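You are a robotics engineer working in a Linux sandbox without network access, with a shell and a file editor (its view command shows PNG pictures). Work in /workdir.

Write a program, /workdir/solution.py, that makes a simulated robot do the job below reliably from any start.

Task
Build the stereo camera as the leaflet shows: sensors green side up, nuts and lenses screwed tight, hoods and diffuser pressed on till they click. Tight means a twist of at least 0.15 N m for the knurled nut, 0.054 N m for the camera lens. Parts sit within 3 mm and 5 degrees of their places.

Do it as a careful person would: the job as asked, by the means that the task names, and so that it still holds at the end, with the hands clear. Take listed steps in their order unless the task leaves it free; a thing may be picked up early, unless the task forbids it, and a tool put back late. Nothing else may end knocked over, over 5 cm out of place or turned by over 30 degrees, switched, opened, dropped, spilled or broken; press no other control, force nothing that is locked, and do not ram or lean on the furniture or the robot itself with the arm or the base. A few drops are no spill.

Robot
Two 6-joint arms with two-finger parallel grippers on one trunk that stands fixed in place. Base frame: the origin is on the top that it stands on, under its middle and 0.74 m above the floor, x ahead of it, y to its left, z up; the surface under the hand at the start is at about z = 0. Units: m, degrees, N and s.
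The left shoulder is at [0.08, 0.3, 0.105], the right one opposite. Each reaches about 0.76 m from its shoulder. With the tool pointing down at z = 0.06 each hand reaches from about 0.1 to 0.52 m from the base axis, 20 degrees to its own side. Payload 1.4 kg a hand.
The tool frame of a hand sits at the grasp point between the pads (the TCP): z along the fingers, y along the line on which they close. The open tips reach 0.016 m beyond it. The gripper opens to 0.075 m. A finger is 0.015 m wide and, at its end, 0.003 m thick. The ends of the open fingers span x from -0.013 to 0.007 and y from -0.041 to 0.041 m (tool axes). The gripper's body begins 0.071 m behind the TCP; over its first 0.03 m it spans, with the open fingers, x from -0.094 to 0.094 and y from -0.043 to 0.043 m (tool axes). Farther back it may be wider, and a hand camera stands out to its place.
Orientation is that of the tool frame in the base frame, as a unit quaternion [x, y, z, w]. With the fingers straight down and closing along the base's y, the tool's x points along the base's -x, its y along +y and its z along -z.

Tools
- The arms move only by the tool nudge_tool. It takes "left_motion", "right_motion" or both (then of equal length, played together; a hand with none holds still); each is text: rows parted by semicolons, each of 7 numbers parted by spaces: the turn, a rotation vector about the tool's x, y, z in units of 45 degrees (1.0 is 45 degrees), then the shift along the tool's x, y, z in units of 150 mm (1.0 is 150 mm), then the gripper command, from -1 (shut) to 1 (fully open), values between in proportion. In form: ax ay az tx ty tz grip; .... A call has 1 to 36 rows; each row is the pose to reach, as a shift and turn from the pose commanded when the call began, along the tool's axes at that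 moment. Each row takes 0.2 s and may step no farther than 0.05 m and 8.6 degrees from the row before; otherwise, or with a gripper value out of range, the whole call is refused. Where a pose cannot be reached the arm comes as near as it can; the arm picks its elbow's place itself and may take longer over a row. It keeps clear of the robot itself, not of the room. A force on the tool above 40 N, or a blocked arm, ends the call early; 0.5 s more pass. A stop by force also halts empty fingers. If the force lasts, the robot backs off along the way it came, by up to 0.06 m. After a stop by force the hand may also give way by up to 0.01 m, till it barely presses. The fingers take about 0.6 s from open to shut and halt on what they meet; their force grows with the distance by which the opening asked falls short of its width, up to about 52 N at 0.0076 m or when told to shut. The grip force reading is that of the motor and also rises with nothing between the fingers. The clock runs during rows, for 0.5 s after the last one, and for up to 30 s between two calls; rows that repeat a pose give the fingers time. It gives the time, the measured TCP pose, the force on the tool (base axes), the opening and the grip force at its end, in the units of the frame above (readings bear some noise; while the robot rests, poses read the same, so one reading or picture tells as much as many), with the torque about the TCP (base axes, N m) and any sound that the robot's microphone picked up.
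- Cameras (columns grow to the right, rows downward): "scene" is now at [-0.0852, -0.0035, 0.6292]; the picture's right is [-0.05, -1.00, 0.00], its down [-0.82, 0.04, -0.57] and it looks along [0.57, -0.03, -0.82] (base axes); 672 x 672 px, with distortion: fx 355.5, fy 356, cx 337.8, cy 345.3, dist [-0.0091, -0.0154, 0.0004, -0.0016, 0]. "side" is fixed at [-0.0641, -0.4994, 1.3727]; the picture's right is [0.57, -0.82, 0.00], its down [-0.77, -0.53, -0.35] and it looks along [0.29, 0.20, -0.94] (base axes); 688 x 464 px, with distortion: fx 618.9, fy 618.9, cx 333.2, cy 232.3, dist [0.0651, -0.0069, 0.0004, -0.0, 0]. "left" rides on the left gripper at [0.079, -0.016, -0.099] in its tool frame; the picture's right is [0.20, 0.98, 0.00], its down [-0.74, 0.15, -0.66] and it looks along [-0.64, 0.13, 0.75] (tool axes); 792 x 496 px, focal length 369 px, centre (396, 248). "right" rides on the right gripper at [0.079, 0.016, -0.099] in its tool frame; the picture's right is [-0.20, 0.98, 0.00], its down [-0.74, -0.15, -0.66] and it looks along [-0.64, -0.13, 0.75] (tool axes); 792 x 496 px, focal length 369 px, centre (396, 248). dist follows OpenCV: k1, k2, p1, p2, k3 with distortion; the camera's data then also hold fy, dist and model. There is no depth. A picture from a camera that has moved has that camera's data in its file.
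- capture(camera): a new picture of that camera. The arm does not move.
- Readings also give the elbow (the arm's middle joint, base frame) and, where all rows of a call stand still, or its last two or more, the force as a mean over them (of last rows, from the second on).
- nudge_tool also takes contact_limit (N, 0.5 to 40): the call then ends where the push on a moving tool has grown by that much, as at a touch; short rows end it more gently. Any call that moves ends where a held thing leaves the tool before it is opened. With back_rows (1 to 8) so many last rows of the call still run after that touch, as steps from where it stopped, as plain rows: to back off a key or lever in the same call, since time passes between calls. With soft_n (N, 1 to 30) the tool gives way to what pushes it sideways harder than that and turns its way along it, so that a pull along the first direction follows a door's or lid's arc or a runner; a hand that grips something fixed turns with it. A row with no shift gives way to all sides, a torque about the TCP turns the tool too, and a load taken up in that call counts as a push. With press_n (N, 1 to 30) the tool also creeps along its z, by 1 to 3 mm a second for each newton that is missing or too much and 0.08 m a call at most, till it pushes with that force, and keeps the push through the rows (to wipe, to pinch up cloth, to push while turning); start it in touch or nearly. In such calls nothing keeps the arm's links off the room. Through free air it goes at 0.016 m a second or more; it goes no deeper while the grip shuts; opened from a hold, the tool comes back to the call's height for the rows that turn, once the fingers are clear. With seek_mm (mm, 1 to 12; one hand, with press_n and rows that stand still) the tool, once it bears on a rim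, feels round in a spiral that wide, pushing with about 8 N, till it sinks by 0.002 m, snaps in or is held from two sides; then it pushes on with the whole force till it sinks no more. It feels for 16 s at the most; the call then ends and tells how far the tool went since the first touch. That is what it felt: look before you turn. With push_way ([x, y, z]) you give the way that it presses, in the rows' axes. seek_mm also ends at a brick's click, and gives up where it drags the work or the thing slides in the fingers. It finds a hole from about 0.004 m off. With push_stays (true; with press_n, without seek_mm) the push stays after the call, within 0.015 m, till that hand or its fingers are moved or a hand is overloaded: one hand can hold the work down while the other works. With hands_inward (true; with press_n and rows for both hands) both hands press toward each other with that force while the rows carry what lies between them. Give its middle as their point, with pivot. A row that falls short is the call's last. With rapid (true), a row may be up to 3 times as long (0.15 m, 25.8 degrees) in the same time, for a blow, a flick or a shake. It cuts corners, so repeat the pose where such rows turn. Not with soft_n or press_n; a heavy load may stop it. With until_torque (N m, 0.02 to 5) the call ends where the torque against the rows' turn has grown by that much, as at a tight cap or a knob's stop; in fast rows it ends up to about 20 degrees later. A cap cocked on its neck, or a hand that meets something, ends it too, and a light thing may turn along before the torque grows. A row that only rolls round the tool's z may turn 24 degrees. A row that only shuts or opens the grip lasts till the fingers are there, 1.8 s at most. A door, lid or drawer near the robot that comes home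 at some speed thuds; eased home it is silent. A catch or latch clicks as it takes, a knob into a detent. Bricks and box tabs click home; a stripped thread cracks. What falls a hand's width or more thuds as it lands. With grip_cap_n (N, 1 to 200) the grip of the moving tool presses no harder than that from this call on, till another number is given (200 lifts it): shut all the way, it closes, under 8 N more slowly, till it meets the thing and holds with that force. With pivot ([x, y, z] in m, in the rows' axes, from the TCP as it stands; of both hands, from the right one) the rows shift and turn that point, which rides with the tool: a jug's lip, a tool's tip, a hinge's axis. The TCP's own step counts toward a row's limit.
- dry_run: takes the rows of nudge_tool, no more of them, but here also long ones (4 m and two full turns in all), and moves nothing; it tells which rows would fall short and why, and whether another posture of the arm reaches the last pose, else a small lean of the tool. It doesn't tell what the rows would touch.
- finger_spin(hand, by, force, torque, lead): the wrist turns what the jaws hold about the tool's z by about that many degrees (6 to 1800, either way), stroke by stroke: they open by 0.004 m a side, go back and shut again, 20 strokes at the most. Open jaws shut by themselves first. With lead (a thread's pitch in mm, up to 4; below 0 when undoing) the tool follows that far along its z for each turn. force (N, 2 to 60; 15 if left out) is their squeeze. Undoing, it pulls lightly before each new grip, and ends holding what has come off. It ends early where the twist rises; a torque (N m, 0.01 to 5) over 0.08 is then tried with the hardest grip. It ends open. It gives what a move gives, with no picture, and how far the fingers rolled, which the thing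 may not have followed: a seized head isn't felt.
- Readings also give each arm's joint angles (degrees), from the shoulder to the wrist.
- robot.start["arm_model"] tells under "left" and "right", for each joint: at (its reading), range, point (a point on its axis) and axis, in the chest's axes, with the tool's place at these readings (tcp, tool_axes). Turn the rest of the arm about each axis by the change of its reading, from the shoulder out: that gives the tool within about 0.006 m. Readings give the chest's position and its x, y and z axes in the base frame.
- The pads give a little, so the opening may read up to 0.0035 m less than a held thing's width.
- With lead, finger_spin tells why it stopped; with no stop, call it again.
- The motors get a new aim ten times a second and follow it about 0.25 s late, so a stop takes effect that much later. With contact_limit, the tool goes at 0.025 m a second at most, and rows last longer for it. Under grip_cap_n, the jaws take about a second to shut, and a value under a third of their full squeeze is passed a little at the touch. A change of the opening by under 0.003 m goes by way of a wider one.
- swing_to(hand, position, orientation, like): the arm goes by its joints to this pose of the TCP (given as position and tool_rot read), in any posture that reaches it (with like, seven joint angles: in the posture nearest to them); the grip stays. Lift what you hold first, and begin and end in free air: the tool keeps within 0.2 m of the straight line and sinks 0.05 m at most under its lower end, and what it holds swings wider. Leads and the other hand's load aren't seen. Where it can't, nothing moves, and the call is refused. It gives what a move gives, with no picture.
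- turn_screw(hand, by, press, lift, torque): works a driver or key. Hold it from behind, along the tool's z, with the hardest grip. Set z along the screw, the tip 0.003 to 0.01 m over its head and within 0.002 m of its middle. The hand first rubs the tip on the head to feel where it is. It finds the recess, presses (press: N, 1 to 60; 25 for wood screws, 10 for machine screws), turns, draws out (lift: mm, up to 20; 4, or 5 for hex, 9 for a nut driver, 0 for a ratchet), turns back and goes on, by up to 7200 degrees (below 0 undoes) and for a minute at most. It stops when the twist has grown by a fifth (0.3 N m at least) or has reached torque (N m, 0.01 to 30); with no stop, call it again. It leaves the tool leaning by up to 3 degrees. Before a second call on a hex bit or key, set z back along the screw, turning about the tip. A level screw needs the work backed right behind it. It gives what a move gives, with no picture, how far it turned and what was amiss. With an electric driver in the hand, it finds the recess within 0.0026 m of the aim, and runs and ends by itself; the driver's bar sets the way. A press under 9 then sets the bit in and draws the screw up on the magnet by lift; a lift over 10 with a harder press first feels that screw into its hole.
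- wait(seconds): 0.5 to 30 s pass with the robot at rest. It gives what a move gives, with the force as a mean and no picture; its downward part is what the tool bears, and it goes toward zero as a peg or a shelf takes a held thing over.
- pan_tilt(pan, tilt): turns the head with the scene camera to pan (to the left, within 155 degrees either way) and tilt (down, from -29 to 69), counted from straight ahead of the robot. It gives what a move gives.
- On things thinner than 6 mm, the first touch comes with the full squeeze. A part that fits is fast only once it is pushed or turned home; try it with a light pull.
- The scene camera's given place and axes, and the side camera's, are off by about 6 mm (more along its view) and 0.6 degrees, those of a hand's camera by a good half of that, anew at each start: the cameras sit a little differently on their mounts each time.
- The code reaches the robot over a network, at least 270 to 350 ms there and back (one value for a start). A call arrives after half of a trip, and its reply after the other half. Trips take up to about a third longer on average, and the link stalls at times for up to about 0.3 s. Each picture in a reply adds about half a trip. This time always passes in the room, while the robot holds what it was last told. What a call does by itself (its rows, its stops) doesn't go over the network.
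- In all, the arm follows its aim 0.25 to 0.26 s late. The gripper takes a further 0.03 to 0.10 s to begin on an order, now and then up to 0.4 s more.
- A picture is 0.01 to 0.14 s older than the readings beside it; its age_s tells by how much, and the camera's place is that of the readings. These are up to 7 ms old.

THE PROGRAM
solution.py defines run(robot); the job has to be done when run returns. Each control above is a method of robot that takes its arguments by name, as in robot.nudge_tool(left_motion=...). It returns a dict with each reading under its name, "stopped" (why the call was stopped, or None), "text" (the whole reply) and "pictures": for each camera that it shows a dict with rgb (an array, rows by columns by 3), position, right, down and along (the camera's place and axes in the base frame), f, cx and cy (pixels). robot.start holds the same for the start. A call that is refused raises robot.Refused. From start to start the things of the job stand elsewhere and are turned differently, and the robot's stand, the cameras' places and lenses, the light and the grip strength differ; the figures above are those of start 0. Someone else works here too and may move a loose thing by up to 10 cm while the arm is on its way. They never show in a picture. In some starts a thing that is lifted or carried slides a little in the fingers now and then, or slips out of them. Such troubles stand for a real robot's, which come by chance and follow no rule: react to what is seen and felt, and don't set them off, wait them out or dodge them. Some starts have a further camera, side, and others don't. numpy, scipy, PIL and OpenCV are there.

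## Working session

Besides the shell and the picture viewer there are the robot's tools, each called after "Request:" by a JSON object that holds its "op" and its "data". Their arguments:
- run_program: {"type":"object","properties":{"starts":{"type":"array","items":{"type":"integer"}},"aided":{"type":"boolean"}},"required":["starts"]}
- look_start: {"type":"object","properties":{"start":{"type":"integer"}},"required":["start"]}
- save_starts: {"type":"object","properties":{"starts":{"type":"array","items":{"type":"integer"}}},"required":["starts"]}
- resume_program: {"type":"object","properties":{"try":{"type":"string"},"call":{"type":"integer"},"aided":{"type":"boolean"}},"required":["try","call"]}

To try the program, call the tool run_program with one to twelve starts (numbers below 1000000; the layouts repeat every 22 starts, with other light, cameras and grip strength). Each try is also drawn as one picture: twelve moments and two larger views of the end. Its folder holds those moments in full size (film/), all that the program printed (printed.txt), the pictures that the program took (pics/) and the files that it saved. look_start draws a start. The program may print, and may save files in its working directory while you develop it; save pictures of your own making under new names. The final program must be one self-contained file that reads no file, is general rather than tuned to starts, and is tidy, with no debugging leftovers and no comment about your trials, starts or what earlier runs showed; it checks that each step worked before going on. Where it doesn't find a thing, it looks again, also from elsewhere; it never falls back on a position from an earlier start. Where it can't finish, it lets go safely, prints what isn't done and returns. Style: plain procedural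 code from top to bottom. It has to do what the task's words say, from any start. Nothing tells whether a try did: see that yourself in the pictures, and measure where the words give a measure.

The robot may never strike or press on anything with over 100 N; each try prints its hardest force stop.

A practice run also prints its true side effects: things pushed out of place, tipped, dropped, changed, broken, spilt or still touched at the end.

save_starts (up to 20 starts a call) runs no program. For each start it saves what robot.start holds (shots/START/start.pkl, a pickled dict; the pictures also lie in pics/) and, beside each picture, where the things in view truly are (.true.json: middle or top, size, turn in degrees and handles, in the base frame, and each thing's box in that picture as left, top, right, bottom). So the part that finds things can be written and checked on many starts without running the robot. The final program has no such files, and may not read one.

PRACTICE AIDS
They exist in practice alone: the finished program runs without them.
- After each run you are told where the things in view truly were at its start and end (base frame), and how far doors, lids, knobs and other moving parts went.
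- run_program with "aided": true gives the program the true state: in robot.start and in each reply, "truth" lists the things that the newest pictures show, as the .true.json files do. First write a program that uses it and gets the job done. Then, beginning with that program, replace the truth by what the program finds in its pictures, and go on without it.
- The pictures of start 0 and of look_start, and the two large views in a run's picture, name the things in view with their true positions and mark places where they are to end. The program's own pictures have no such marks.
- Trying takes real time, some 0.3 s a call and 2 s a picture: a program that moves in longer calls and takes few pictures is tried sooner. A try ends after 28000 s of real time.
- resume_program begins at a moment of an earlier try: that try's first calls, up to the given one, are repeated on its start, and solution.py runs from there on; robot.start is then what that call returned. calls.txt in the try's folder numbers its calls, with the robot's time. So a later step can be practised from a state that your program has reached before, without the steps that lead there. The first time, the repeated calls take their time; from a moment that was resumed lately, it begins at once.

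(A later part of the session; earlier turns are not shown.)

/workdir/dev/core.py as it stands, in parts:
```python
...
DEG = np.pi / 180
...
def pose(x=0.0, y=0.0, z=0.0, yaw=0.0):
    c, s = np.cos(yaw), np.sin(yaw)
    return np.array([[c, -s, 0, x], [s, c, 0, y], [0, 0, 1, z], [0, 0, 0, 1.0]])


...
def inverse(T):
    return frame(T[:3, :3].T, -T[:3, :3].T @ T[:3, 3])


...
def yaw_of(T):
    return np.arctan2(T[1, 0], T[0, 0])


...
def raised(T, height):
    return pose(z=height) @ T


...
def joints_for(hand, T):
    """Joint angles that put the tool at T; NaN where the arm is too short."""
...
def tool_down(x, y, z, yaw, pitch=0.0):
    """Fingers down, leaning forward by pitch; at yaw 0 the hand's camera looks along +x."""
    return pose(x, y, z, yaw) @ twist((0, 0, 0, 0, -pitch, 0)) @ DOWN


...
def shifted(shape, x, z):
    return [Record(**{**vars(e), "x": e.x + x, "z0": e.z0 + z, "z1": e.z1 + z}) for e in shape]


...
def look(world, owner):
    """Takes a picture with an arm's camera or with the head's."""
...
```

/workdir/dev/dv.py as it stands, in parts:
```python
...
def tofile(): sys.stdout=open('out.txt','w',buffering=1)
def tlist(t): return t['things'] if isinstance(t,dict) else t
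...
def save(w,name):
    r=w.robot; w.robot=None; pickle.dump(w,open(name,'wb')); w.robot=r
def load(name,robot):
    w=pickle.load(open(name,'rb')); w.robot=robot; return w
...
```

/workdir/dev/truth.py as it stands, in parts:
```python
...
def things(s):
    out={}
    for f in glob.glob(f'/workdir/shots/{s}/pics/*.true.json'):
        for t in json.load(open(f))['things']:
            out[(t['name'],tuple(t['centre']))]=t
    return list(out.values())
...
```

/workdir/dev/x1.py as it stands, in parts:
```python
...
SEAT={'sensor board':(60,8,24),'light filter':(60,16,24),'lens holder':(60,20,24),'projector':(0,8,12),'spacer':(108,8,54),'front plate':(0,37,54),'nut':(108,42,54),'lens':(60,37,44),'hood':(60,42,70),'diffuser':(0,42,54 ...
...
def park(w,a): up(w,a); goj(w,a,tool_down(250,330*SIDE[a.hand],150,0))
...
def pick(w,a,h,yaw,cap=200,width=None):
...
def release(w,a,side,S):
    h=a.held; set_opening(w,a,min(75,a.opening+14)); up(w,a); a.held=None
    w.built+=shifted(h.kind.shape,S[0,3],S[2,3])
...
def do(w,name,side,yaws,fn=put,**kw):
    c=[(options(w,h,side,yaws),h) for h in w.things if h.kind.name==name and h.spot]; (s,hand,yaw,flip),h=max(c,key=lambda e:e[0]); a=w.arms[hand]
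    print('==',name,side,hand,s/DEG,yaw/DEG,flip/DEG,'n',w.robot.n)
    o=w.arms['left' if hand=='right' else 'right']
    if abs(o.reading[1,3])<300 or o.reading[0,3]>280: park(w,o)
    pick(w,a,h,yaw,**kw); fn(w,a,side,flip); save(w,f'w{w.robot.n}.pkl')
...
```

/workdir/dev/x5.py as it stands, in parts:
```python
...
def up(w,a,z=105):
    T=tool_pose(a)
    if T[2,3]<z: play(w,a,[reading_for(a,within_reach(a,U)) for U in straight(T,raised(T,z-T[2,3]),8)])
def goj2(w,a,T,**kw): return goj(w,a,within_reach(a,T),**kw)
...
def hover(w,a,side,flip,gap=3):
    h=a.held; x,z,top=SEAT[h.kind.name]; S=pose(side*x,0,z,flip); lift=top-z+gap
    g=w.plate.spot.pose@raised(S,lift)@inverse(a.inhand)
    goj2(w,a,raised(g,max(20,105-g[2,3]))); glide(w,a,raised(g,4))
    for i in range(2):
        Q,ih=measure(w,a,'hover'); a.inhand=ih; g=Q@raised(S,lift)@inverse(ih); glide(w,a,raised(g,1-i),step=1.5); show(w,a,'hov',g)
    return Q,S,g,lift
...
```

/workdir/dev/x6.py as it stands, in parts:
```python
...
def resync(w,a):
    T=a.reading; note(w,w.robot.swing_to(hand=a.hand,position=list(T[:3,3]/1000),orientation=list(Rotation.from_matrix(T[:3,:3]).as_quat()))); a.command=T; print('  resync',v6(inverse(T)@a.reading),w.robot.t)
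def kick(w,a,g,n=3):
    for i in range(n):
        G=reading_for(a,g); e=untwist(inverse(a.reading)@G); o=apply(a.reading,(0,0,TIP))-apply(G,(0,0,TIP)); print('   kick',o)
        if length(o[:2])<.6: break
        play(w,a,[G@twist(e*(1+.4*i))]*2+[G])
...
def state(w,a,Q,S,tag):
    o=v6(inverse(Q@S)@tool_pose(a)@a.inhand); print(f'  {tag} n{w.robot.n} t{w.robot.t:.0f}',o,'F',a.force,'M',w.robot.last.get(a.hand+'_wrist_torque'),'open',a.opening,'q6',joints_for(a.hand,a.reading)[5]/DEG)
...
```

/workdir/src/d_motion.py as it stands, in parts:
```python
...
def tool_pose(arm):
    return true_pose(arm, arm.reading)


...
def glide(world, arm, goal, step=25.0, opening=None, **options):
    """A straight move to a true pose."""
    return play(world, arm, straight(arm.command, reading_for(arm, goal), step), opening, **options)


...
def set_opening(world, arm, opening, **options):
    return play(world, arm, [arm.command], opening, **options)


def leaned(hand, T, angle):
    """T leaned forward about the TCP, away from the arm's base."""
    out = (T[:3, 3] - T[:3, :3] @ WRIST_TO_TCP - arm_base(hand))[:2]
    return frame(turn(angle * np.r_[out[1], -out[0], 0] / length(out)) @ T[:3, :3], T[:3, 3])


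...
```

View /workdir/view/L0.png

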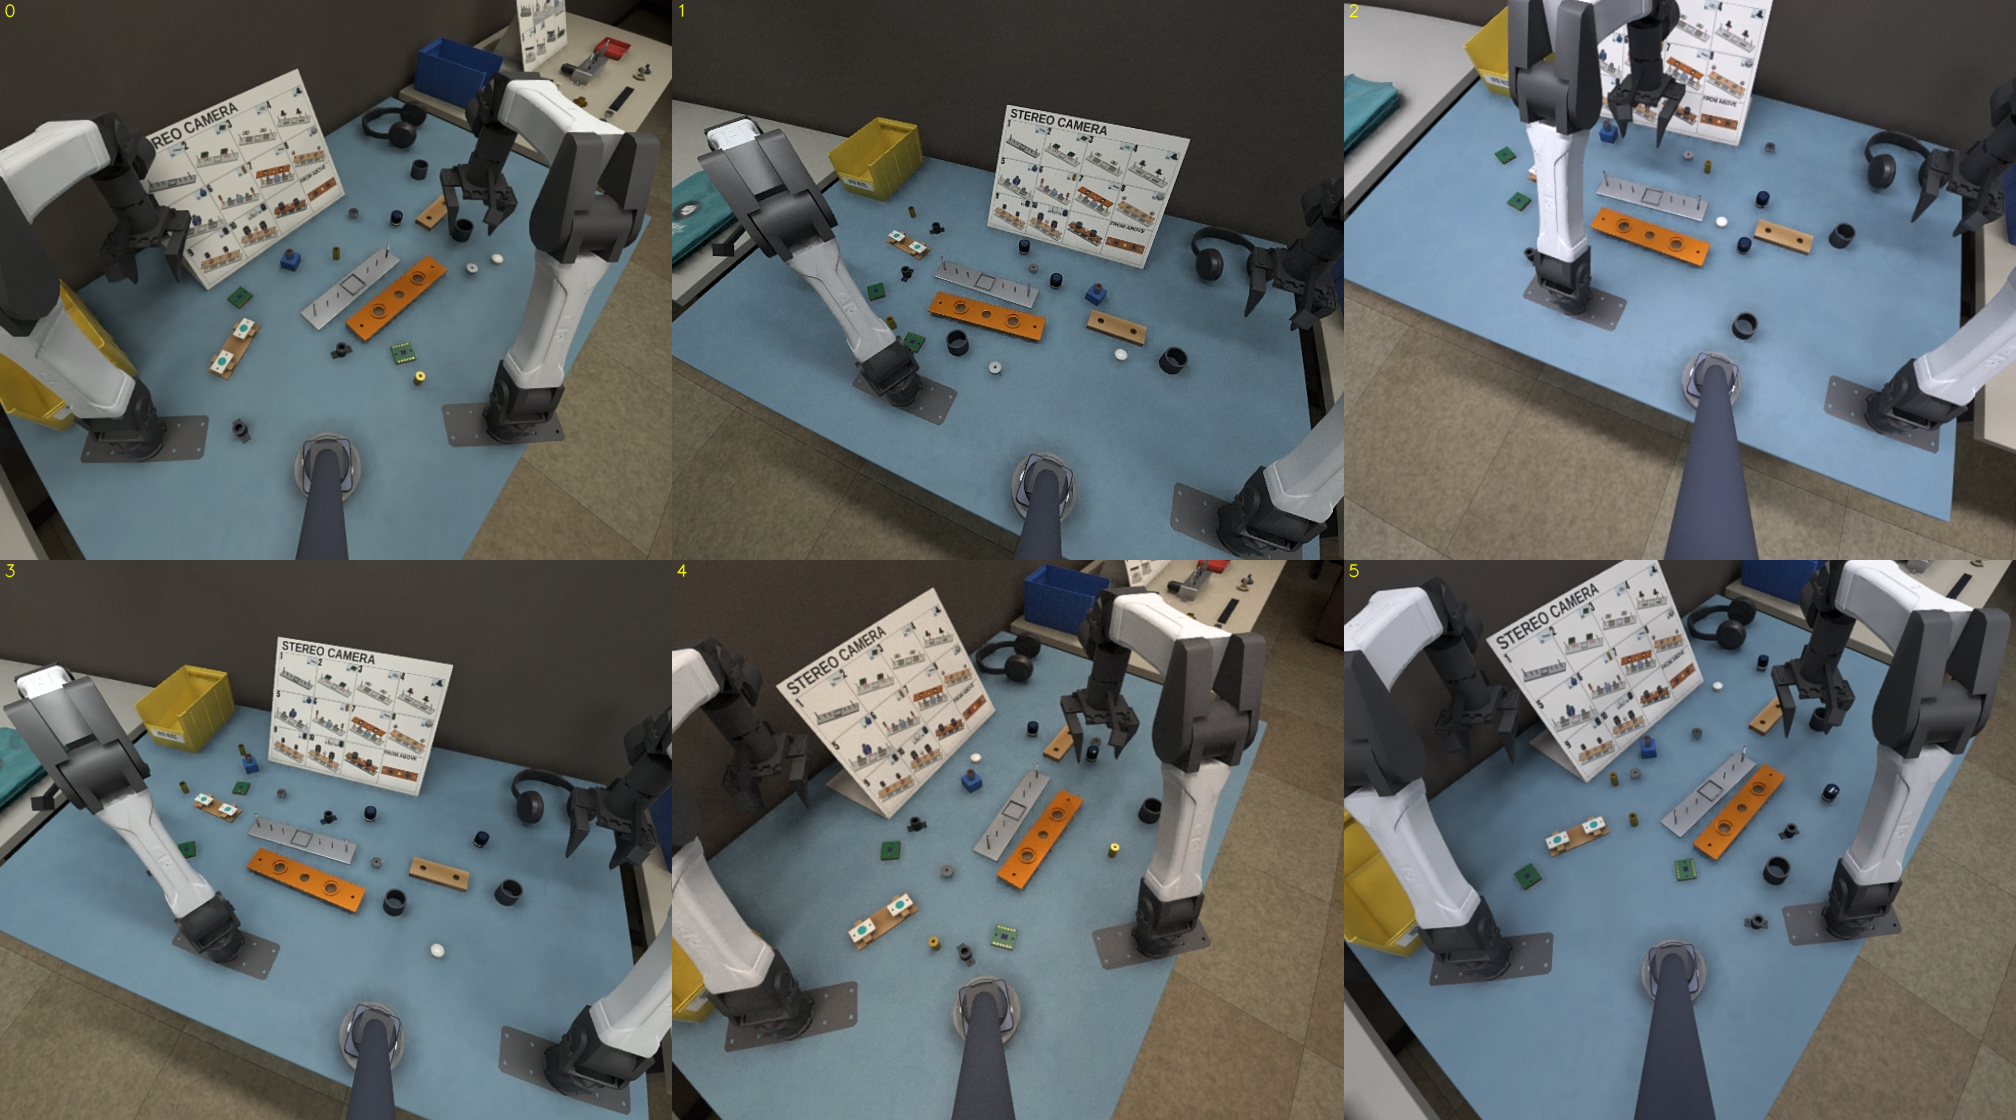

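View /workdir/view/L1.png

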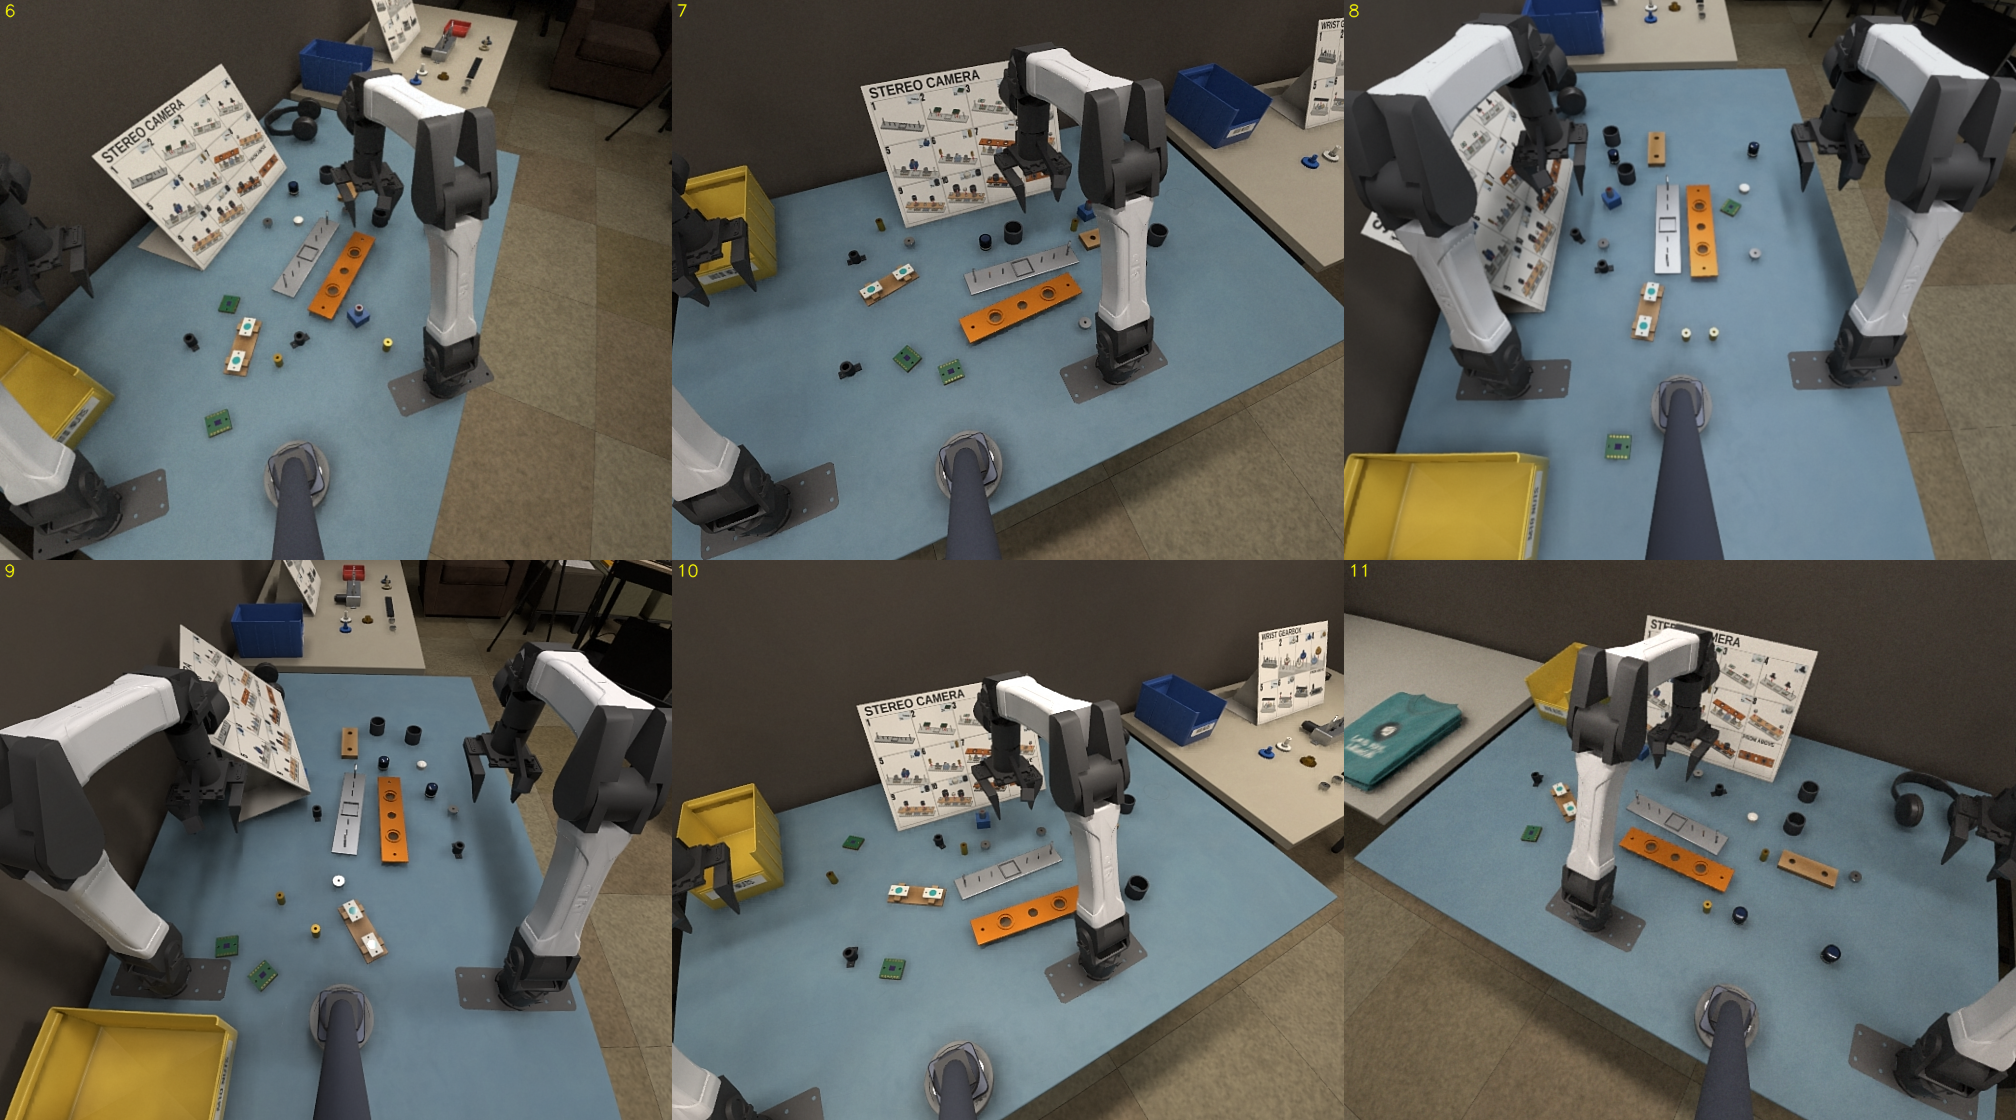

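```bash
cd /workdir; tail -15 runs/017_start13/calls.txt | cut -c1-200; tail -32 runs/017_start13/out.txt | cut -c1-220; cat dev/x8.py dev/x4.py | head -40
```

```text
418 654.5 s nudge_tool
419 657.1 s nudge_tool
420 658.1 s nudge_tool
421 659.7 s nudge_tool
422 661.2 s nudge_tool
423 661.5 s capture
424 662.1 s capture
425 663.7 s nudge_tool
426 665.1 s nudge_tool
427 666.5 s nudge_tool
428 667.9 s nudge_tool
429 669.3 s nudge_tool
430 670.7 s nudge_tool
431 672.1 s nudge_tool
432 673.5 s nudge_tool
  stroke n394 t616 [  0.69  -0.95  -0.24  -0.26   1.86 -91.17] F [0.2 0.3 0.3] M [-0.03, 0.0, 0.0] open 26.1 q6 -86.18966709923961
     seen 0.93 plate [-0.09 -0.21  0.05  0.02 -0.02  0.  ] 0.70 part [ 0.5  -0.45  2.09]
   truth [('camera back plate', [0.378, 0.136, 0.027], -94.0, 0), ('camera lens', [0.373, 0.077, 0.056], 109.0, 2)]
  stroke n401 t628 [  0.74  -1.06  -1.    -0.32   1.97 -91.33] F [ 1.5  0.2 -0.4] M [0.05, 0.01, 0.05] open 26.1 q6 -86.26667348365346
     seen 0.93 plate [ 0.35  0.06 -0.27 -0.06  0.02 -0.01] 0.81 part [ 0.18 -0.8   1.33]
   truth [('camera back plate', [0.378, 0.136, 0.027], -94.0, 0), ('camera lens', [0.373, 0.077, 0.055], -79.0, 2)]
  stroke n408 t641 [  0.59  -1.22  -1.28  -0.01   1.98 -91.42] F [ 2.4 -1.6 -0.1] M [0.01, -0.01, 0.03] open 26.1 q6 -86.4527692075251
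     seen 0.93 plate [-0.26  0.03  0.1  -0.06 -0.   -0.03] 0.71 part [ 0.2  -0.74  0.93]
   truth [('camera back plate', [0.378, 0.136, 0.027], -94.0, 0), ('camera lens', [0.373, 0.077, 0.055], 91.0, 2)]
  stroke n415 t652 [  0.53  -0.07  -1.76  -0.06   2.28 -91.27] F [-1.2  1.  -0.2] M [0.01, -0.01, 0.02] open 26.1 q6 -86.29897290462885
     seen 0.95 plate [-0.03  0.15  0.16 -0.02  0.06 -0.02] 0.67 part [ 0.06 -0.34  1.13]
   truth [('camera back plate', [0.378, 0.136, 0.027], -94.0, 0), ('camera lens', [0.374, 0.077, 0.055], -97.0, 1)]
   !! 422 nudge_tool stopped in row 3 (left hand): the torque grew by the amount asked; the commanded pose is now the measured one {}
  stroke n422 t661 [ 0.46 -0.76 -1.61 -0.13 -1.85 71.49] F [2.4 0.3 1.2] M [0.04, 0.0, -0.01] open 26.1 q6 64.2721358837587
     seen 0.87 plate [ 0.9  -0.61 -0.44  0.89 -0.12  0.68] 0.76 part [-0.   -0.24 -0.02]
   truth [('camera back plate', [0.378, 0.136, 0.027], -94.0, 0), ('camera lens', [0.373, 0.076, 0.054], -122.0, 1)]
  tight n425 t664 [-0.57 -1.67 -0.52 -0.87 -1.81 66.84] F [-0.1  0.3  0. ] M [0.04, -0.01, 0.04] open 26.1 q6 60.40282422349931
        [-94.0, -125.0]
  tight n426 t665 [-0.96 -1.03 -0.65 -1.07 -1.51 63.54] F [ 0.9  0.3 -0.4] M [0.03, 0.0, 0.24] open 26.1 q6 57.28607144746532
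        [-94.0, -127.0]
  tight n427 t666 [-0.91 -0.76 -0.65 -1.11 -1.73 58.47] F [-0.8  0.8  0.5] M [-0.02, -0.01, 0.32] open 26.1 q6 52.40000966659857
        [-94.0, -127.0]
  tight n428 t668 [-0.55 -0.91 -0.63 -1.19 -1.85 54.04] F [-1.3  0.8 -0.4] M [-0.01, -0.03, 0.39] open 26.1 q6 48.209553885502594
        [-94.0, -127.0]
  tight n429 t669 [-0.75 -0.52 -0.59 -1.51 -1.54 49.18] F [-1.2  0.9 -0.4] M [0.01, 0.0, 0.35] open 26.1 q6 43.71286289503726
        [-94.0, -127.0]
  tight n430 t671 [-0.99  0.15 -0.54 -0.88 -1.54 43.42] F [-0.5  0.7  0.1] M [0.0, 0.02, 0.25] open 26.1 q6 38.43240772383744
        [-94.0, -127.0]
  tight n431 t672 [-0.3  -0.44 -0.57 -1.2  -1.25 38.72] F [-0.9  1.2  0.6] M [-0.02, 0.0, 0.33] open 26.1 q6 34.24829143461187
        [-94.0, -127.0]
  tight n432 t674 [-0.45 -0.26 -0.62 -0.79 -1.36 34.36] F [-0.6 -0.8 -0.6] M [0.0, -0.02, 0.42] open 26.1 q6 30.21552910723843
        [-94.0, -128.0]
from x7 import *
def fast(w,a,a0,a1,step=23,**kw): return play(w,a,spinrows(a.command@pose(yaw=-a0*DEG),a0,a1,step),**kw)
def run(robot):
    tofile(); R=Rec(robot); R.n=304; w=load('/workdir/runs/015_start13/w304.pkl',R); a=w.arms['left']; Q,S=w.Q,w.S; z=1.5
    try:
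        for i in range(5):
            set_opening(w,a,36); T=Q@raised(S,z)@inverse(a.inhand); fast(w,a,90,-90); glide(w,a,T@pose(yaw=-90*DEG)); state(w,a,Q,S,'back'); set_opening(w,a,0,grip_cap_n=30); state(w,a,Q,S,'shut')
            if i<4: r=fast(w,a,-90,90,23 if i<2 else 15); state(w,a,Q,S,'stroke'); Q=nutz(w,a,Q,S); tr(w,'nut')
        w.Q=Q; save(w,f'w{R.n}.pkl')
        for b in range(-90,90,10):
            play(w,a,[reading_for(a,U) for U in spinrows(T,b,b+10,5)]+[reading_for(a,T@pose(yaw=(b+10)*DEG))]*2); state(w,a,Q,S,f'tight {b+10}'); print('       ',[(t['yaw']) for t in tlist(R.truth) if ('nut' in t['name'] and t['centre'][2]>.03) or 'back' in t['name']])
        print(R.last['text'][:900]); nutz(w,a,Q,S)
    finally: pickle.dump(w.robot.log,open('log.pkl','wb'))
from x1 import *
def partoff(a,goal): return apply(tool_pose(a)@a.inhand,(0,0,0))-apply(goal@a.inhand,(0,0,0))
def trials(w,a,side,flip):
    Q,S,g,lift=hover(w,a,side,flip,gap=3); rng=np.random.default_rng(0); R=w.robot
    for i,r in enumerate([0,0,0,0,1,1,1,1.5,1.5,2,2,2,2,3,3,3,3]):
        an=rng.uniform(0,6.3); G=pose(r*np.cos(an),r*np.sin(an))@g
        glide(w,a,raised(G,1)); glide(w,a,raised(G,-3.5),step=1); o0=partoff(a,raised(g,-3)); glide(w,a,raised(G,-9),step=1); o=partoff(a,raised(g,-3)); print(f'r={r} at top',o0,'then',o,'F',a.force,R.t)
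        if o[2]>-2:
            if i%2:
                for rad in (1.2,2.2,3.2):
                    play(w,a,[reading_for(a,pose(rad*np.cos(t),rad*np.sin(t),-9)@G) for t in np.arange(1,13)*np.pi/6]+[reading_for(a,raised(G,-9))]); o=partoff(a,raised(g,-3)); print('    circle',rad,o,a.force,R.t)
                    if o[2]<-2: break
            else:
                r_=play(w,a,[a.command]*2,press_n=3,seek_mm=4); print('    seek',partoff(a,raised(g,-3)),a.force,R.t,r_['text'][:0]); 
                a.command=a.reading
        glide(w,a,raised(g,3))
        if i%4==3: Q,ih=measure(w,a,'again'); a.inhand=ih; g=Q@raised(S,lift)@inverse(ih)
def run(robot):
    tofile(); R=Rec(robot); R.n=136; w=load('/workdir/runs/008_start13/w136.pkl',R)
    try: do(w,'spacer',-1,range(0,360,30),trials)
    finally: pickle.dump(w.robot.log,open('log.pkl','wb'))
```

```bash
cd /workdir; cat > dev/x10.py <<'E'
from x9 import *
def tr2(w,name):
    look(w,w.head); print('   truth',[(t['name'],t['centre'],t['yaw'],t['tilt'],t['size']) for t in tlist(w.robot.truth) if (name in t['name'] and t['centre'][2]>.03) or 'back' in t['name']])
def puthood(w,a,side,flip):
    R=w.robot; name=a.held.kind.name; Q,S,g,lift=hover(w,a,side,flip); kick(w,a,g); save(w,f'w{R.n}.pkl')
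    for d in (6,lift*.5,lift-2,lift+3,lift+8,lift+14,lift+20,lift+28,lift+36,lift+44):
        r=glide(w,a,raised(g,-d),step=1 if d<7 else 2); state(w,a,Q,S,f'down {d-lift}'); print({k:v for k,v in r.items() if 'sound' in k or 'hear' in k or 'micro' in k})
        if d>lift-3: tr2(w,name)
        if 'click' in r['text']: print(r['text'][:1500]); break
    v=look(w,a); glide(w,a,raised(g,-lift),step=5); release(w,a,side,S); tr2(w,name)
def run(robot):
    tofile(); R=Rec(robot); R.n=424; w=load('/workdir/runs/017_start13/w424.pkl',R); a=w.arms['left']
    SEAT['hood']=(60,42,71); SEAT['diffuser']=(0,46,55)
    try:
        set_opening(w,a,42); up(w,a,120); a.held=None; w.built+=shifted(KINDS['lens'].shape,w.S[0,3],37.5); resync(w,a)
        w.plate.spot=Record(pose=w.Q)
        x1.up=lambda w,a: up(w,a,125)
        do(w,'hood',1,range(0,360,30),puthood)
        w.things.append(Record(kind=KINDS['diffuser'],spot=Record(pose=pose(286,-55,0))))
        do(w,'diffuser',0,range(0,360,30),puthood)
    finally: pickle.dump(w.robot.log,open('log.pkl','wb'))
E
cat solution.py; sed -i 's/x9/x10/' solution.py; sed -i 's/max(20,105-g\[2,3\])/max(20,125-g[2,3])/' dev/x5.py
```

```text
import sys; sys.path.insert(0,'/workdir/dev')
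from x9 import run
```

Request:
{"op": "resume_program", "data": {"try": "017_start13", "call": 424, "aided": true}}

```text
start 13: the program crashed; ended at 684 s after 14 calls; force stops 0; side effects: cam hood1 is still touched; picture: runs/018_start13/film.png
truly, at the start (base frame, m): camera back plate middle [0.376, 0.136, 0.027], turned -93.0 degrees; sensor board middle [0.543, 0.423, 0.004], turned 53.0 degrees; light filter middle [0.329, 0.385, 0.016], turned -68.0 degrees; lens holder middle [0.244, 0.306, 0.012], turned -14.0 degrees; brass spacer middle [0.469, 0.31, 0.015], turned 29.0 degrees; light filter middle [0.356, 0.316, 0.016], turned -68.0 degrees; lens holder middle [0.31, 0.518, 0.012], turned -32.0 degrees; brass spacer middle [0.49, -0.074, 0.015], turned 149.0 degrees; blue projector middle [0.495, 0.258, 0.023], turned 61.0 degrees; orange front plate middle [0.276, 0.133, 0.019], turned -87.0 degrees; knurled nut middle [0.207, 0.133, 0.008], turned 87.0 degrees; camera lens middle [0.474, -0.028, 0.017], turned -144.0 degrees; lens hood middle [0.31, -0.272, 0.018], turned -125.0 degrees; knurled nut middle [0.44, -0.083, 0.008], turned 127.0 degrees; camera lens middle [0.247, -0.153, 0.017], turned -40.0 degrees; lens hood middle [0.457, -0.182, 0.018], turned 127.0 degrees
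truly, at the end (base frame, m): camera back plate middle [0.378, 0.136, 0.027], turned -94.0 degrees; sensor board middle [0.543, 0.423, 0.004], turned 53.0 degrees; light filter middle [0.329, 0.385, 0.016], turned -68.0 degrees; lens holder middle [0.374, 0.076, 0.032], turned -93.0 degrees; sensor board middle [0.374, 0.076, 0.012], turned 86.0 degrees; light filter middle [0.374, 0.076, 0.018], turned -94.0 degrees; lens holder middle [0.31, 0.518, 0.012], turned -32.0 degrees; blue projector middle [0.378, 0.136, 0.031], turned 176.0 degrees; orange front plate middle [0.378, 0.137, 0.041], turned -94.0 degrees; knurled nut middle [0.385, 0.244, 0.049], turned 81.0 degrees; camera lens middle [0.474, -0.028, 0.017], turned -144.0 degrees; lens hood middle [0.31, -0.272, 0.018], turned -125.0 degrees; knurled nut middle [0.44, -0.083, 0.008], turned 127.0 degrees; camera lens middle [0.374, 0.076, 0.054], turned -123.0 degrees; lens hood middle [0.458, -0.182, 0.103], turned 127.0 degrees; white diffuser middle [0.286, -0.055, 0.009], turned -170.0 degrees
Traceback (most recent call last):
  File "/workdir/dev/x10.py", line 18, in run
    do(w,'hood',1,range(0,360,30),puthood)
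    ~~^^^^^^^^^^^^^^^^^^^^^^^^^^^^^^^^^^^^
  File "/workdir/dev/x1.py", line 71, in do
    pick(w,a,h,yaw,**kw); fn(w,a,side,flip); save(w,f'w{w.robot.n}.pkl')
                          ~~^^^^^^^^^^^^^^^
  File "/workdir/dev/x10.py", line 5, in puthood
    R=w.robot; name=a.held.kind.name; Q,S,g,lift=hover(w,a,side,flip); kick(w,a,g); save(w,f'w{R.n}.pkl')
                                                 ~~~~~^^^^^^^^^^^^^^^
  File "/workdir/dev/x5.py", line 22, in hover
    goj2(w,a,raised(g,max(20,125-g[2,3]))); glide(w,a,raised(g,4))
    ~~~~^^^^^^^^^^^^^^^^^^^^^^^^^^^^^^^^^^
  File "/workdir/dev/x5.py", line 7, in goj2
    def goj2(w,a,T,**kw): return goj(w,a,within_reach(a,T),**kw)
                                 ~~~^^^^^^^^^^^^^^^^^^^^^^^^^^^^
  File "/workdir/dev/dv.py", line 40, in goj
    q=joints_for(a.hand,reading_for(a,T)); assert slack(q)>0,(q/DEG)
                        ~~~~~~~~~~~^^^^^
  File "/workdir/dev/core.py", line 150, in reading_for
    if np.isnan(joints_for(arm.hand, reading)[0]):
                ~~~~~~~~~~^^^^^^^^^^^^^^^^^^^
  File "/workdir/dev/core.py", line 101, in joints_for
    d = T[:3, 3] - T[:3, :3] @ WRIST_TO_TCP - arm_base(hand)
        ~^^^^^^^
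TypeError: 'NoneType' object is not subscriptable
```

```bash
cd /workdir; cat runs/018_start13/out.txt | cut -c1-200; cd dev; python - <<'E'
from dv import *
for yaw in (0,30,60,90):
  for z in (110,130):
    T=tool_down(374,76,z,yaw*DEG)
    print(yaw,z,[ (int(a),np.round(joints_for('right',leaned('right',T,a*DEG))/DEG)) for a in (0,6,15)])
E
```

```text
  resync [-0.33 -0.24  0.08  0.11  0.04  0.  ] 666.5
== hood 1 right -15.543361836769098 239.99999999999997 29.999999999999996 n 427
  refit ['lens 0.77', 'nut 0.89', 'hood 0.99'] misfit [ 0.79  1.9  14.37]
 close hood 1.0 [ 0.15  1.23  1.69 -0.18  0.26  0.  ]
  at grasp n435 t678 tip off [-0.51  0.35  0.06] [0.06 0.15 0.14] cmd-read [ 0.58 -1.65 -1.19] F [0.9 0.3 0.6] open 65.0
  shut n436 t680 tip off [-0.15  0.12 -0.23] [-0.05 -0.08  0.02] cmd-read [ 0.28 -1.45 -0.89] F [1.7 0.8 1.4] open 41.8
 gripped 0.9038461538461539 [-0.56 -0.26  1.56 -0.27  0.48 -0.  ]
0 110 [(0, array([nan, nan, nan, nan, nan, nan])), (6, array([nan, nan, nan, nan, nan, nan])), (15, array([ 46.,  47., -47., -14.,   0., -46.]))]
0 130 [(0, array([nan, nan, nan, nan, nan, nan])), (6, array([nan, nan, nan, nan, nan, nan])), (15, array([ 46.,  50., -59.,  -6.,   0., -46.]))]
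30 110 [(0, array([nan, nan, nan, nan, nan, nan])), (6, array([nan, nan, nan, nan, nan, nan])), (15, array([ 49.,  54., -61.,  -7.,  -0., -19.]))]
30 130 [(0, array([nan, nan, nan, nan, nan, nan])), (6, array([nan, nan, nan, nan, nan, nan])), (15, array([nan, nan, nan, nan, nan, nan]))]
60 110 [(0, array([nan, nan, nan, nan, nan, nan])), (6, array([nan, nan, nan, nan, nan, nan])), (15, array([nan, nan, nan, nan, nan, nan]))]
60 130 [(0, array([nan, nan, nan, nan, nan, nan])), (6, array([nan, nan, nan, nan, nan, nan])), (15, array([nan, nan, nan, nan, nan, nan]))]
90 110 [(0, array([nan, nan, nan, nan, nan, nan])), (6, array([nan, nan, nan, nan, nan, nan])), (15, array([ 53.,  49., -52., -12.,   0.,  37.]))]
90 130 [(0, array([nan, nan, nan, nan, nan, nan])), (6, array([nan, nan, nan, nan, nan, nan])), (15, array([nan, nan, nan, nan, nan, nan]))]
```

```bash
cd /workdir; python - <<'E'
s=open('dev/x10.py').read()
s=s.replace("        do(w,'hood',1,range(0,360,30),puthood)\n","""        h=[h for h in w.things if h.kind.name=='hood' and h.spot.pose[0,3]<400][0]; r=w.arms['right']; park(w,a)
        pick(w,r,h,-yaw_of(h.spot.pose)); P=pose(200,-10,0,yaw_of(tool_pose(r)@r.inhand)+70*DEG); g=P@inverse(r.inhand); goj2(w,r,raised(g,70)); glide(w,r,raised(g,8)); glide(w,r,raised(g,-2),step=2); set_opening(w,r,65); r.held=None; park(w,r); h.spot=Record(pose=P); w.sightings=[s for s in w.sightings]
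        GR['hood']=(42.8,12)
        do(w,'hood',1,range(0,360,30),puthood)
""")
open('dev/x10.py','w').write(s)
E
```

```text
(no output)
```

Request:
{"op": "resume_program", "data": {"try": "017_start13", "call": 424, "aided": true}}

```text
start 13: the program ran to its end; ended at 799 s after 101 calls; force stops 0; side effects: none; picture: runs/019_start13/film.png
truly, at the start (base frame, m): camera back plate middle [0.376, 0.136, 0.027], turned -93.0 degrees; sensor board middle [0.543, 0.423, 0.004], turned 53.0 degrees; light filter middle [0.329, 0.385, 0.016], turned -68.0 degrees; lens holder middle [0.244, 0.306, 0.012], turned -14.0 degrees; brass spacer middle [0.469, 0.31, 0.015], turned 29.0 degrees; light filter middle [0.356, 0.316, 0.016], turned -68.0 degrees; lens holder middle [0.31, 0.518, 0.012], turned -32.0 degrees; brass spacer middle [0.49, -0.074, 0.015], turned 149.0 degrees; blue projector middle [0.495, 0.258, 0.023], turned 61.0 degrees; orange front plate middle [0.276, 0.133, 0.019], turned -87.0 degrees; knurled nut middle [0.207, 0.133, 0.008], turned 87.0 degrees; camera lens middle [0.474, -0.028, 0.017], turned -144.0 degrees; lens hood middle [0.31, -0.272, 0.018], turned -125.0 degrees; knurled nut middle [0.44, -0.083, 0.008], turned 127.0 degrees; camera lens middle [0.247, -0.153, 0.017], turned -40.0 degrees; lens hood middle [0.457, -0.182, 0.018], turned 127.0 degrees
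truly, at the end (base frame, m): camera back plate middle [0.378, 0.136, 0.027], turned -94.0 degrees; sensor board middle [0.543, 0.423, 0.004], turned 53.0 degrees; light filter middle [0.329, 0.385, 0.016], turned -68.0 degrees; sensor board middle [0.374, 0.076, 0.012], turned 86.0 degrees; lens holder middle [0.31, 0.518, 0.012], turned -32.0 degrees; blue projector middle [0.377, 0.137, 0.031], turned 176.0 degrees; orange front plate middle [0.378, 0.137, 0.041], turned -94.0 degrees; knurled nut middle [0.385, 0.244, 0.049], turned 81.0 degrees; camera lens middle [0.474, -0.028, 0.017], turned -144.0 degrees; lens hood middle [0.374, 0.077, 0.06], turned 40.0 degrees; knurled nut middle [0.44, -0.083, 0.008], turned 127.0 degrees; camera lens middle [0.373, 0.076, 0.054], turned -123.0 degrees; lens hood middle [0.457, -0.182, 0.018], turned 127.0 degrees; white diffuser middle [0.377, 0.137, 0.055], turned -129.0 degrees; plate rest middle [0.276, 0.133, 0.007], turned -87.0 degrees; lens block middle [0.345, -0.15, 0.007], turned -90.0 degrees
```

```bash
cd /workdir; cat runs/019_start13/out.txt | cut -c1-260; ls runs/019_start13 runs/019_start13/pics | tr '\n' ' '
```

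```text
  resync [-0.33 -0.24  0.08  0.11  0.04  0.  ] 666.5
  refit ['lens 0.98', 'hood 0.96', 'nut 0.95'] misfit [ 0.8   1.88 14.2 ]
 close hood 0.9898477157360406 [-0.59 -0.51  1.46  0.14 -0.13 -0.  ]
  at grasp n436 t677 tip off [-0.31 -0.21 -1.03] [-0.11 -0.03 -0.42] cmd-read [-0.14 -0.87 -0.03] F [ 0.9 -0.2  0.4] open 65.0
  shut n437 t678 tip off [-0.79  0.1  -1.75] [-0.11  0.31 -0.42] cmd-read [ 0.26 -1.17  0.67] F [0.6 1.1 0.9] open 41.8
 gripped 0.864516129032258 [ 0.29 -0.02  1.12 -0.14 -0.32  0.  ]
== hood 1 left 1.8063848426110212 0.0 134.99999999999997 n 445
  refit ['back p 0.72', 'hood 0.99', 'hood 0.46'] misfit [ 0.79  1.87 14.17]
 close hood 1.0 [-0.42  0.03  1.11  0.04 -0.22 -0.  ]
  at grasp n452 t707 tip off [0.36 0.34 0.18] [0.05 0.14 0.19] cmd-read [-1.53 -0.94 -1.9 ] F [ 0.1  1.2 -0.6] open 65.0
  shut n453 t708 tip off [-0.37 -1.11  0.2 ] [-0.11  0.1  -0.07] cmd-read [-0.83  0.46 -1.9 ] F [0.6 0.5 1.3] open 41.8
 gripped 0.9483870967741935 [ 0.05 -0.53  1.15 -0.15 -0.09 -0.  ]
  hover n458 held 0.93 [-0.03 -0.01  0.06 -0.04 -0.04 -0.  ] [0.11 0.07 0.13] plate 0.89 [-1.59  6.3  -0.07  0.75  0.17  0.26]  rel [ 62.86  -6.05  76.15  -0.49   1.16 134.48]
  hov n459 t719 tip off [-1.72 -0.91  0.87] [0.13 0.27 0.02] cmd-read [1.63 0.93 0.07] F [ 0.3 -0.8 -0.6] open 41.8
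  hover n460 held 0.97 [-0.03 -0.01  0.03 -0.    0.01  0.  ] [0.11 0.07 0.12] plate 0.92 [-1.51  6.16  0.53  0.71  0.04  0.21]  rel [ 61.61  -1.36  74.73   0.17   0.28 135.  ]
  hov n461 t721 tip off [-0.06 -0.41 -0.59] [-0.06  0.12  0.06] cmd-read [0.03 0.4  0.57] F [ 1.8 -0.7  0.9] open 41.8
   kick [-0.06 -0.42 -0.57]
  down -26 n462 t723 [-1.48 -0.36 26.42  0.03  0.13 -0.16] F [ 2.3 -1.7  0.3] M [-0.02, 0.02, -0.06] open 41.8 q6 68.42152279468243
{}
  down -16.0 n463 t725 [-0.48  0.31 16.29  0.18  0.19  0.06] F [ 1.3 -0.9 -0.8] M [-0.01, 0.0, 0.0] open 41.8 q6 68.4502005254354
{}
  down -2 n464 t727 [-1.41  0.28  2.65 -0.01  0.02 -0.05] F [ 0.4 -0.6  0.2] M [-0.03, 0.0, -0.03] open 41.8 q6 68.50554853649331
{}
   truth [('camera back plate', [0.378, 0.136, 0.027], -94.0, 0, [0.252, 0.056, 0.054]), ('lens hood', [0.373, 0.077, 0.063], 40.0, 1, [0.043, 0.043, 0.036])]
   !! 466 nudge_tool None {'heard': 'snap'}
  down 3 n466 t729 [-0.52  0.72 -0.06 -0.01  0.02  0.06] F [-0.3 -0.1  3. ] M [0.26, 0.16, 0.03] open 41.8 q6 68.46798386004623
{'heard': 'snap'}
   truth [('camera back plate', [0.378, 0.136, 0.027], -94.0, 1, [0.252, 0.056, 0.054]), ('lens hood', [0.373, 0.077, 0.06], 40.0, 1, [0.043, 0.043, 0.036])]
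  down 8 n468 t731 [-1.03  0.43 -0.24 -0.11  0.06  0.06] F [ 1.9 -0.7  6.1] M [0.34, 0.21, -0.05] open 41.8 q6 68.51237586081439
{}
   truth [('camera back plate', [0.378, 0.136, 0.027], -94.0, 1, [0.252, 0.056, 0.054]), ('lens hood', [0.373, 0.077, 0.06], 40.0, 1, [0.043, 0.043, 0.036])]
  down 14 n470 t733 [-1.04  0.55 -0.39 -0.31 -0.11  0.06] F [ 2.3 -1.9  9.2] M [0.58, 0.27, -0.04] open 41.8 q6 68.5552691354768
{}
   truth [('camera back plate', [0.377, 0.136, 0.027], -94.0, 1, [0.252, 0.056, 0.054]), ('lens hood', [0.373, 0.077, 0.06], 40.0, 1, [0.043, 0.043, 0.036])]
  down 20 n472 t734 [-1.08  0.74 -0.25 -0.52 -0.03  0.06] F [ 2.6 -0.9 10.7] M [0.61, 0.33, -0.06] open 41.8 q6 68.47986101284415
{}
   truth [('camera back plate', [0.377, 0.136, 0.027], -94.0, 1, [0.252, 0.056, 0.054]), ('lens hood', [0.373, 0.077, 0.06], 40.0, 1, [0.043, 0.043, 0.036])]
  down 28 n474 t737 [-1.48  1.19 -0.07 -1.33 -0.2   0.07] F [ 2.4 -1.1 14.2] M [0.63, 0.35, -0.03] open 41.8 q6 68.46026059694631
{}
   truth [('camera back plate', [0.377, 0.136, 0.028], -94.0, 2, [0.252, 0.056, 0.054]), ('lens hood', [0.372, 0.077, 0.061], 40.0, 2, [0.043, 0.043, 0.036])]
  down 36 n476 t739 [-2.22  1.28 -0.59 -1.69 -0.18 -0.04] F [ 1.  -0.2 16.5] M [0.75, 0.41, -0.03] open 41.8 q6 68.38586832024649
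{}
   truth [('camera back plate', [0.377, 0.136, 0.028], -94.0, 2, [0.252, 0.056, 0.054]), ('lens hood', [0.372, 0.077, 0.061], 40.0, 2, [0.043, 0.043, 0.036])]
  down 44 n478 t741 [-2.71  1.26 -0.94 -2.01 -0.06  0.07] F [ 2.   0.5 20.7] M [0.83, 0.51, -0.01] open 41.8 q6 68.44908093457788
{}
   truth [('camera back plate', [0.377, 0.136, 0.028], -94.0, 2, [0.252, 0.056, 0.054]), ('lens hood', [0.371, 0.077, 0.061], 40.0, 3, [0.043, 0.043, 0.036])]
   truth [('camera back plate', [0.378, 0.136, 0.027], -94.0, 0, [0.252, 0.056, 0.054]), ('lens hood', [0.374, 0.077, 0.06], 40.0, 0, [0.043, 0.043, 0.036])]
== diffuser 0 left 5.514813913717982 300.0 134.99999999999997 n 484
  refit ['back p 0.50', 'lens 0.97', 'nut 0.95', 'diffus 1.00'] misfit [ 0.79  1.85 14.19]
 close diffuser 0.9506172839506173 [ 1.4   1.59  0.88 -0.1  -0.06 -0.  ]
  at grasp n492 t759 tip off [-0.39  0.45 -0.55] [0.15 0.17 0.01] cmd-read [ 2.88 -0.38 -0.77] F [-0.2  0.8 -1.1] open 45.8
  shut n493 t761 tip off [ 1.06  0.64 -0.62] [0.1  0.07 0.01] cmd-read [ 1.48 -0.58 -0.67] F [-0.1 -0.8  0.5] open 23.2
 gripped 1.0 [ 1.42  0.77  0.68 -0.29 -0.4  -0.  ]
  hover n498 held 1.00 [ 0.09 -0.09 -0.52  0.46  0.35  0.  ] [0.14 0.14 0.25] plate 0.85 [-1.46  4.82  0.24 -0.09 -0.22  0.15]  rel [  1.98  -3.34  62.36   0.22   0.69 134.58]
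  hov n499 t771 tip off [-0.37 -0.84  1.69] [ 0.21 -0.1   0.06] cmd-read [ 0.38  0.86 -0.7 ] F [ 0.  -1.   0.6] open 23.2
  hover n500 held 1.00 [ 0.    0.02  0.03  0.01 -0.11 -0.  ] [0.14 0.15 0.25] plate 0.85 [-2.03  4.54  0.22 -0.09 -0.25  0.2 ]  rel [  1.56  -0.24  60.01   0.36  -0.12 134.89]
  hov n501 t772 tip off [-0.02 -1.14  1.65] [ 0.31 -0.17  0.12] cmd-read [ 0.05  1.18 -1.65] F [ 0.2  0.3 -0.1] open 23.2
   kick [-0.   -1.09  1.65]
   kick [-0.18  0.43 -0.75]
  down -6 n503 t776 [ 0.21  0.15  7.35  0.01 -0.    0.11] F [0.6 0.1 0.8] M [0.02, -0.01, 0.0] open 23.2 q6 5.2573307117414005
{}
  down -6.0 n504 t777 [ 0.13  0.22  7.35  0.01 -0.    0.11] F [0.7 0.3 0. ] M [0.06, 0.02, -0.03] open 23.2 q6 5.263354547679278
{}
  down -2 n505 t778 [ 0.21 -0.18  3.98 -0.22  0.1   0.11] F [ 0.8 -0.3  0.2] M [-0.03, 0.02, 0.02] open 23.2 q6 5.191219731725784
{}
   truth [('camera back plate', [0.378, 0.136, 0.027], -94.0, 0, [0.252, 0.056, 0.054]), ('white diffuser', [0.378, 0.137, 0.059], -129.0, 1, [0.024, 0.024, 0.017])]
  down 3 n507 t780 [ 0.23 -0.5   0.4  -0.38  0.12  0.11] F [-0.1  0.3  0.4] M [0.05, -0.03, -0.02] open 23.2 q6 5.17209499368868
{}
   truth [('camera back plate', [0.378, 0.136, 0.027], -94.0, 0, [0.252, 0.056, 0.054]), ('white diffuser', [0.378, 0.137, 0.056], -129.0, 1, [0.024, 0.024, 0.017])]
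   !! 509 nudge_tool None {'heard': 'snap'}
  down 8 n509 t782 [-0.13 -0.31 -0.9  -0.38  0.12  0.11] F [-0.2  0.1  4.1] M [0.06, 0.02, 0.0] open 23.2 q6 5.20898900164673
{'heard': 'snap'}
   truth [('camera back plate', [0.378, 0.136, 0.027], -94.0, 0, [0.252, 0.056, 0.054]), ('white diffuser', [0.378, 0.137, 0.055], -129.0, 1, [0.024, 0.024, 0.017])]
  down 14 n511 t784 [-0.18 -0.07 -1.13 -0.72 -0.    0.11] F [ 1.1 -0.7  7.9] M [0.1, 0.09, -0.01] open 23.2 q6 5.19666124450709
{}
   truth [('camera back plate', [0.378, 0.136, 0.027], -94.0, 0, [0.252, 0.056, 0.054]), ('white diffuser', [0.377, 0.137, 0.055], -129.0, 1, [0.024, 0.024, 0.017])]
  down 20 n513 t786 [-0.49 -0.02 -1.24 -1.15 -0.2  -0.  ] F [ 0.7 -0.3  9.8] M [0.15, 0.08, 0.01] open 23.2 q6 5.1430407541955905
{}
   truth [('camera back plate', [0.378, 0.136, 0.027], -94.0, 0, [0.252, 0.056, 0.054]), ('white diffuser', [0.377, 0.137, 0.055], -129.0, 1, [0.024, 0.024, 0.017])]
  down 28 n515 t788 [-0.19 -0.02 -1.62 -1.24 -0.27  0.  ] F [ 2.  -0.6 14.7] M [0.22, 0.08, -0.02] open 23.2 q6 5.118843738665918
{}
   truth [('camera back plate', [0.378, 0.136, 0.027], -94.0, 0, [0.252, 0.056, 0.054]), ('white diffuser', [0.377, 0.137, 0.055], -129.0, 1, [0.024, 0.024, 0.017])]
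  down 36 n517 t790 [-0.25 -0.45 -1.93 -1.67 -0.47  0.  ] F [ 1.2 -0.2 18.8] M [0.22, 0.04, -0.02] open 23.2 q6 5.160634523534149
{}
   truth [('camera back plate', [0.378, 0.136, 0.027], -94.0, 0, [0.252, 0.056, 0.054]), ('white diffuser', [0.377, 0.137, 0.055], -129.0, 1, [0.024, 0.024, 0.017])]
  down 44 n519 t792 [-0.16 -0.41 -2.06 -2.44 -0.79  0.01] F [ 1.5  0.  20. ] M [0.23, 0.06, 0.0] open 23.2 q6 5.151251725755209
{}
   truth [('camera back plate', [0.378, 0.136, 0.027], -94.0, 0, [0.252, 0.056, 0.054]), ('white diffuser', [0.377, 0.137, 0.055], -129.0, 1, [0.024, 0.024, 0.017])]
   truth [('camera back plate', [0.378, 0.136, 0.027], -94.0, 0, [0.252, 0.056, 0.054]), ('white diffuser', [0.377, 0.137, 0.055], -129.0, 0, [0.024, 0.024, 0.017])]
runs/019_start13: calls.txt film film.png g438.png g454.png g494.png log.pkl m458.png m460.png m498.png m500.png out.txt pics printed.txt solution.py w461.pkl w484.pkl w502.pkl w525.pkl  runs/019_start13/pics: 484_scene.json 484_scene.png 491_right.json 491_right.png 493_right.json 493_right.png 498_right.json 498_right.png 508_left.json 508_left.png 510_left.json 510_left.png 515_left.json 515_left.png 519_left.json 519_left.png 521_left.json 521_left.png 526_scene.json 526_scene.png 528_scene.json 528_scene.png 530_scene.json 530_scene.png 532_scene.json 532_scene.png 534_scene.json 534_scene.png 536_scene.json 536_scene.png 538_scene.json 538_scene.png 540_scene.json 540_scene.png 541_left.json 541_left.png 545_scene.json 545_scene.png 548_left.json 548_left.png 550_left.json 550_left.png 555_left.json 555_left.png 559_left.json 559_left.png 561_left.json 561_left.png 567_scene.json 567_scene.png 569_scene.json 569_scene.png 571_scene.json 571_scene.png 573_scene.json 573_scene.png 575_scene.json 575_scene.png 577_scene.json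 577_scene.png 579_scene.json 579_scene.png 581_scene.json 581_scene.png 582_left.json 582_left.png 586_scene.json 586_scene.png 
```

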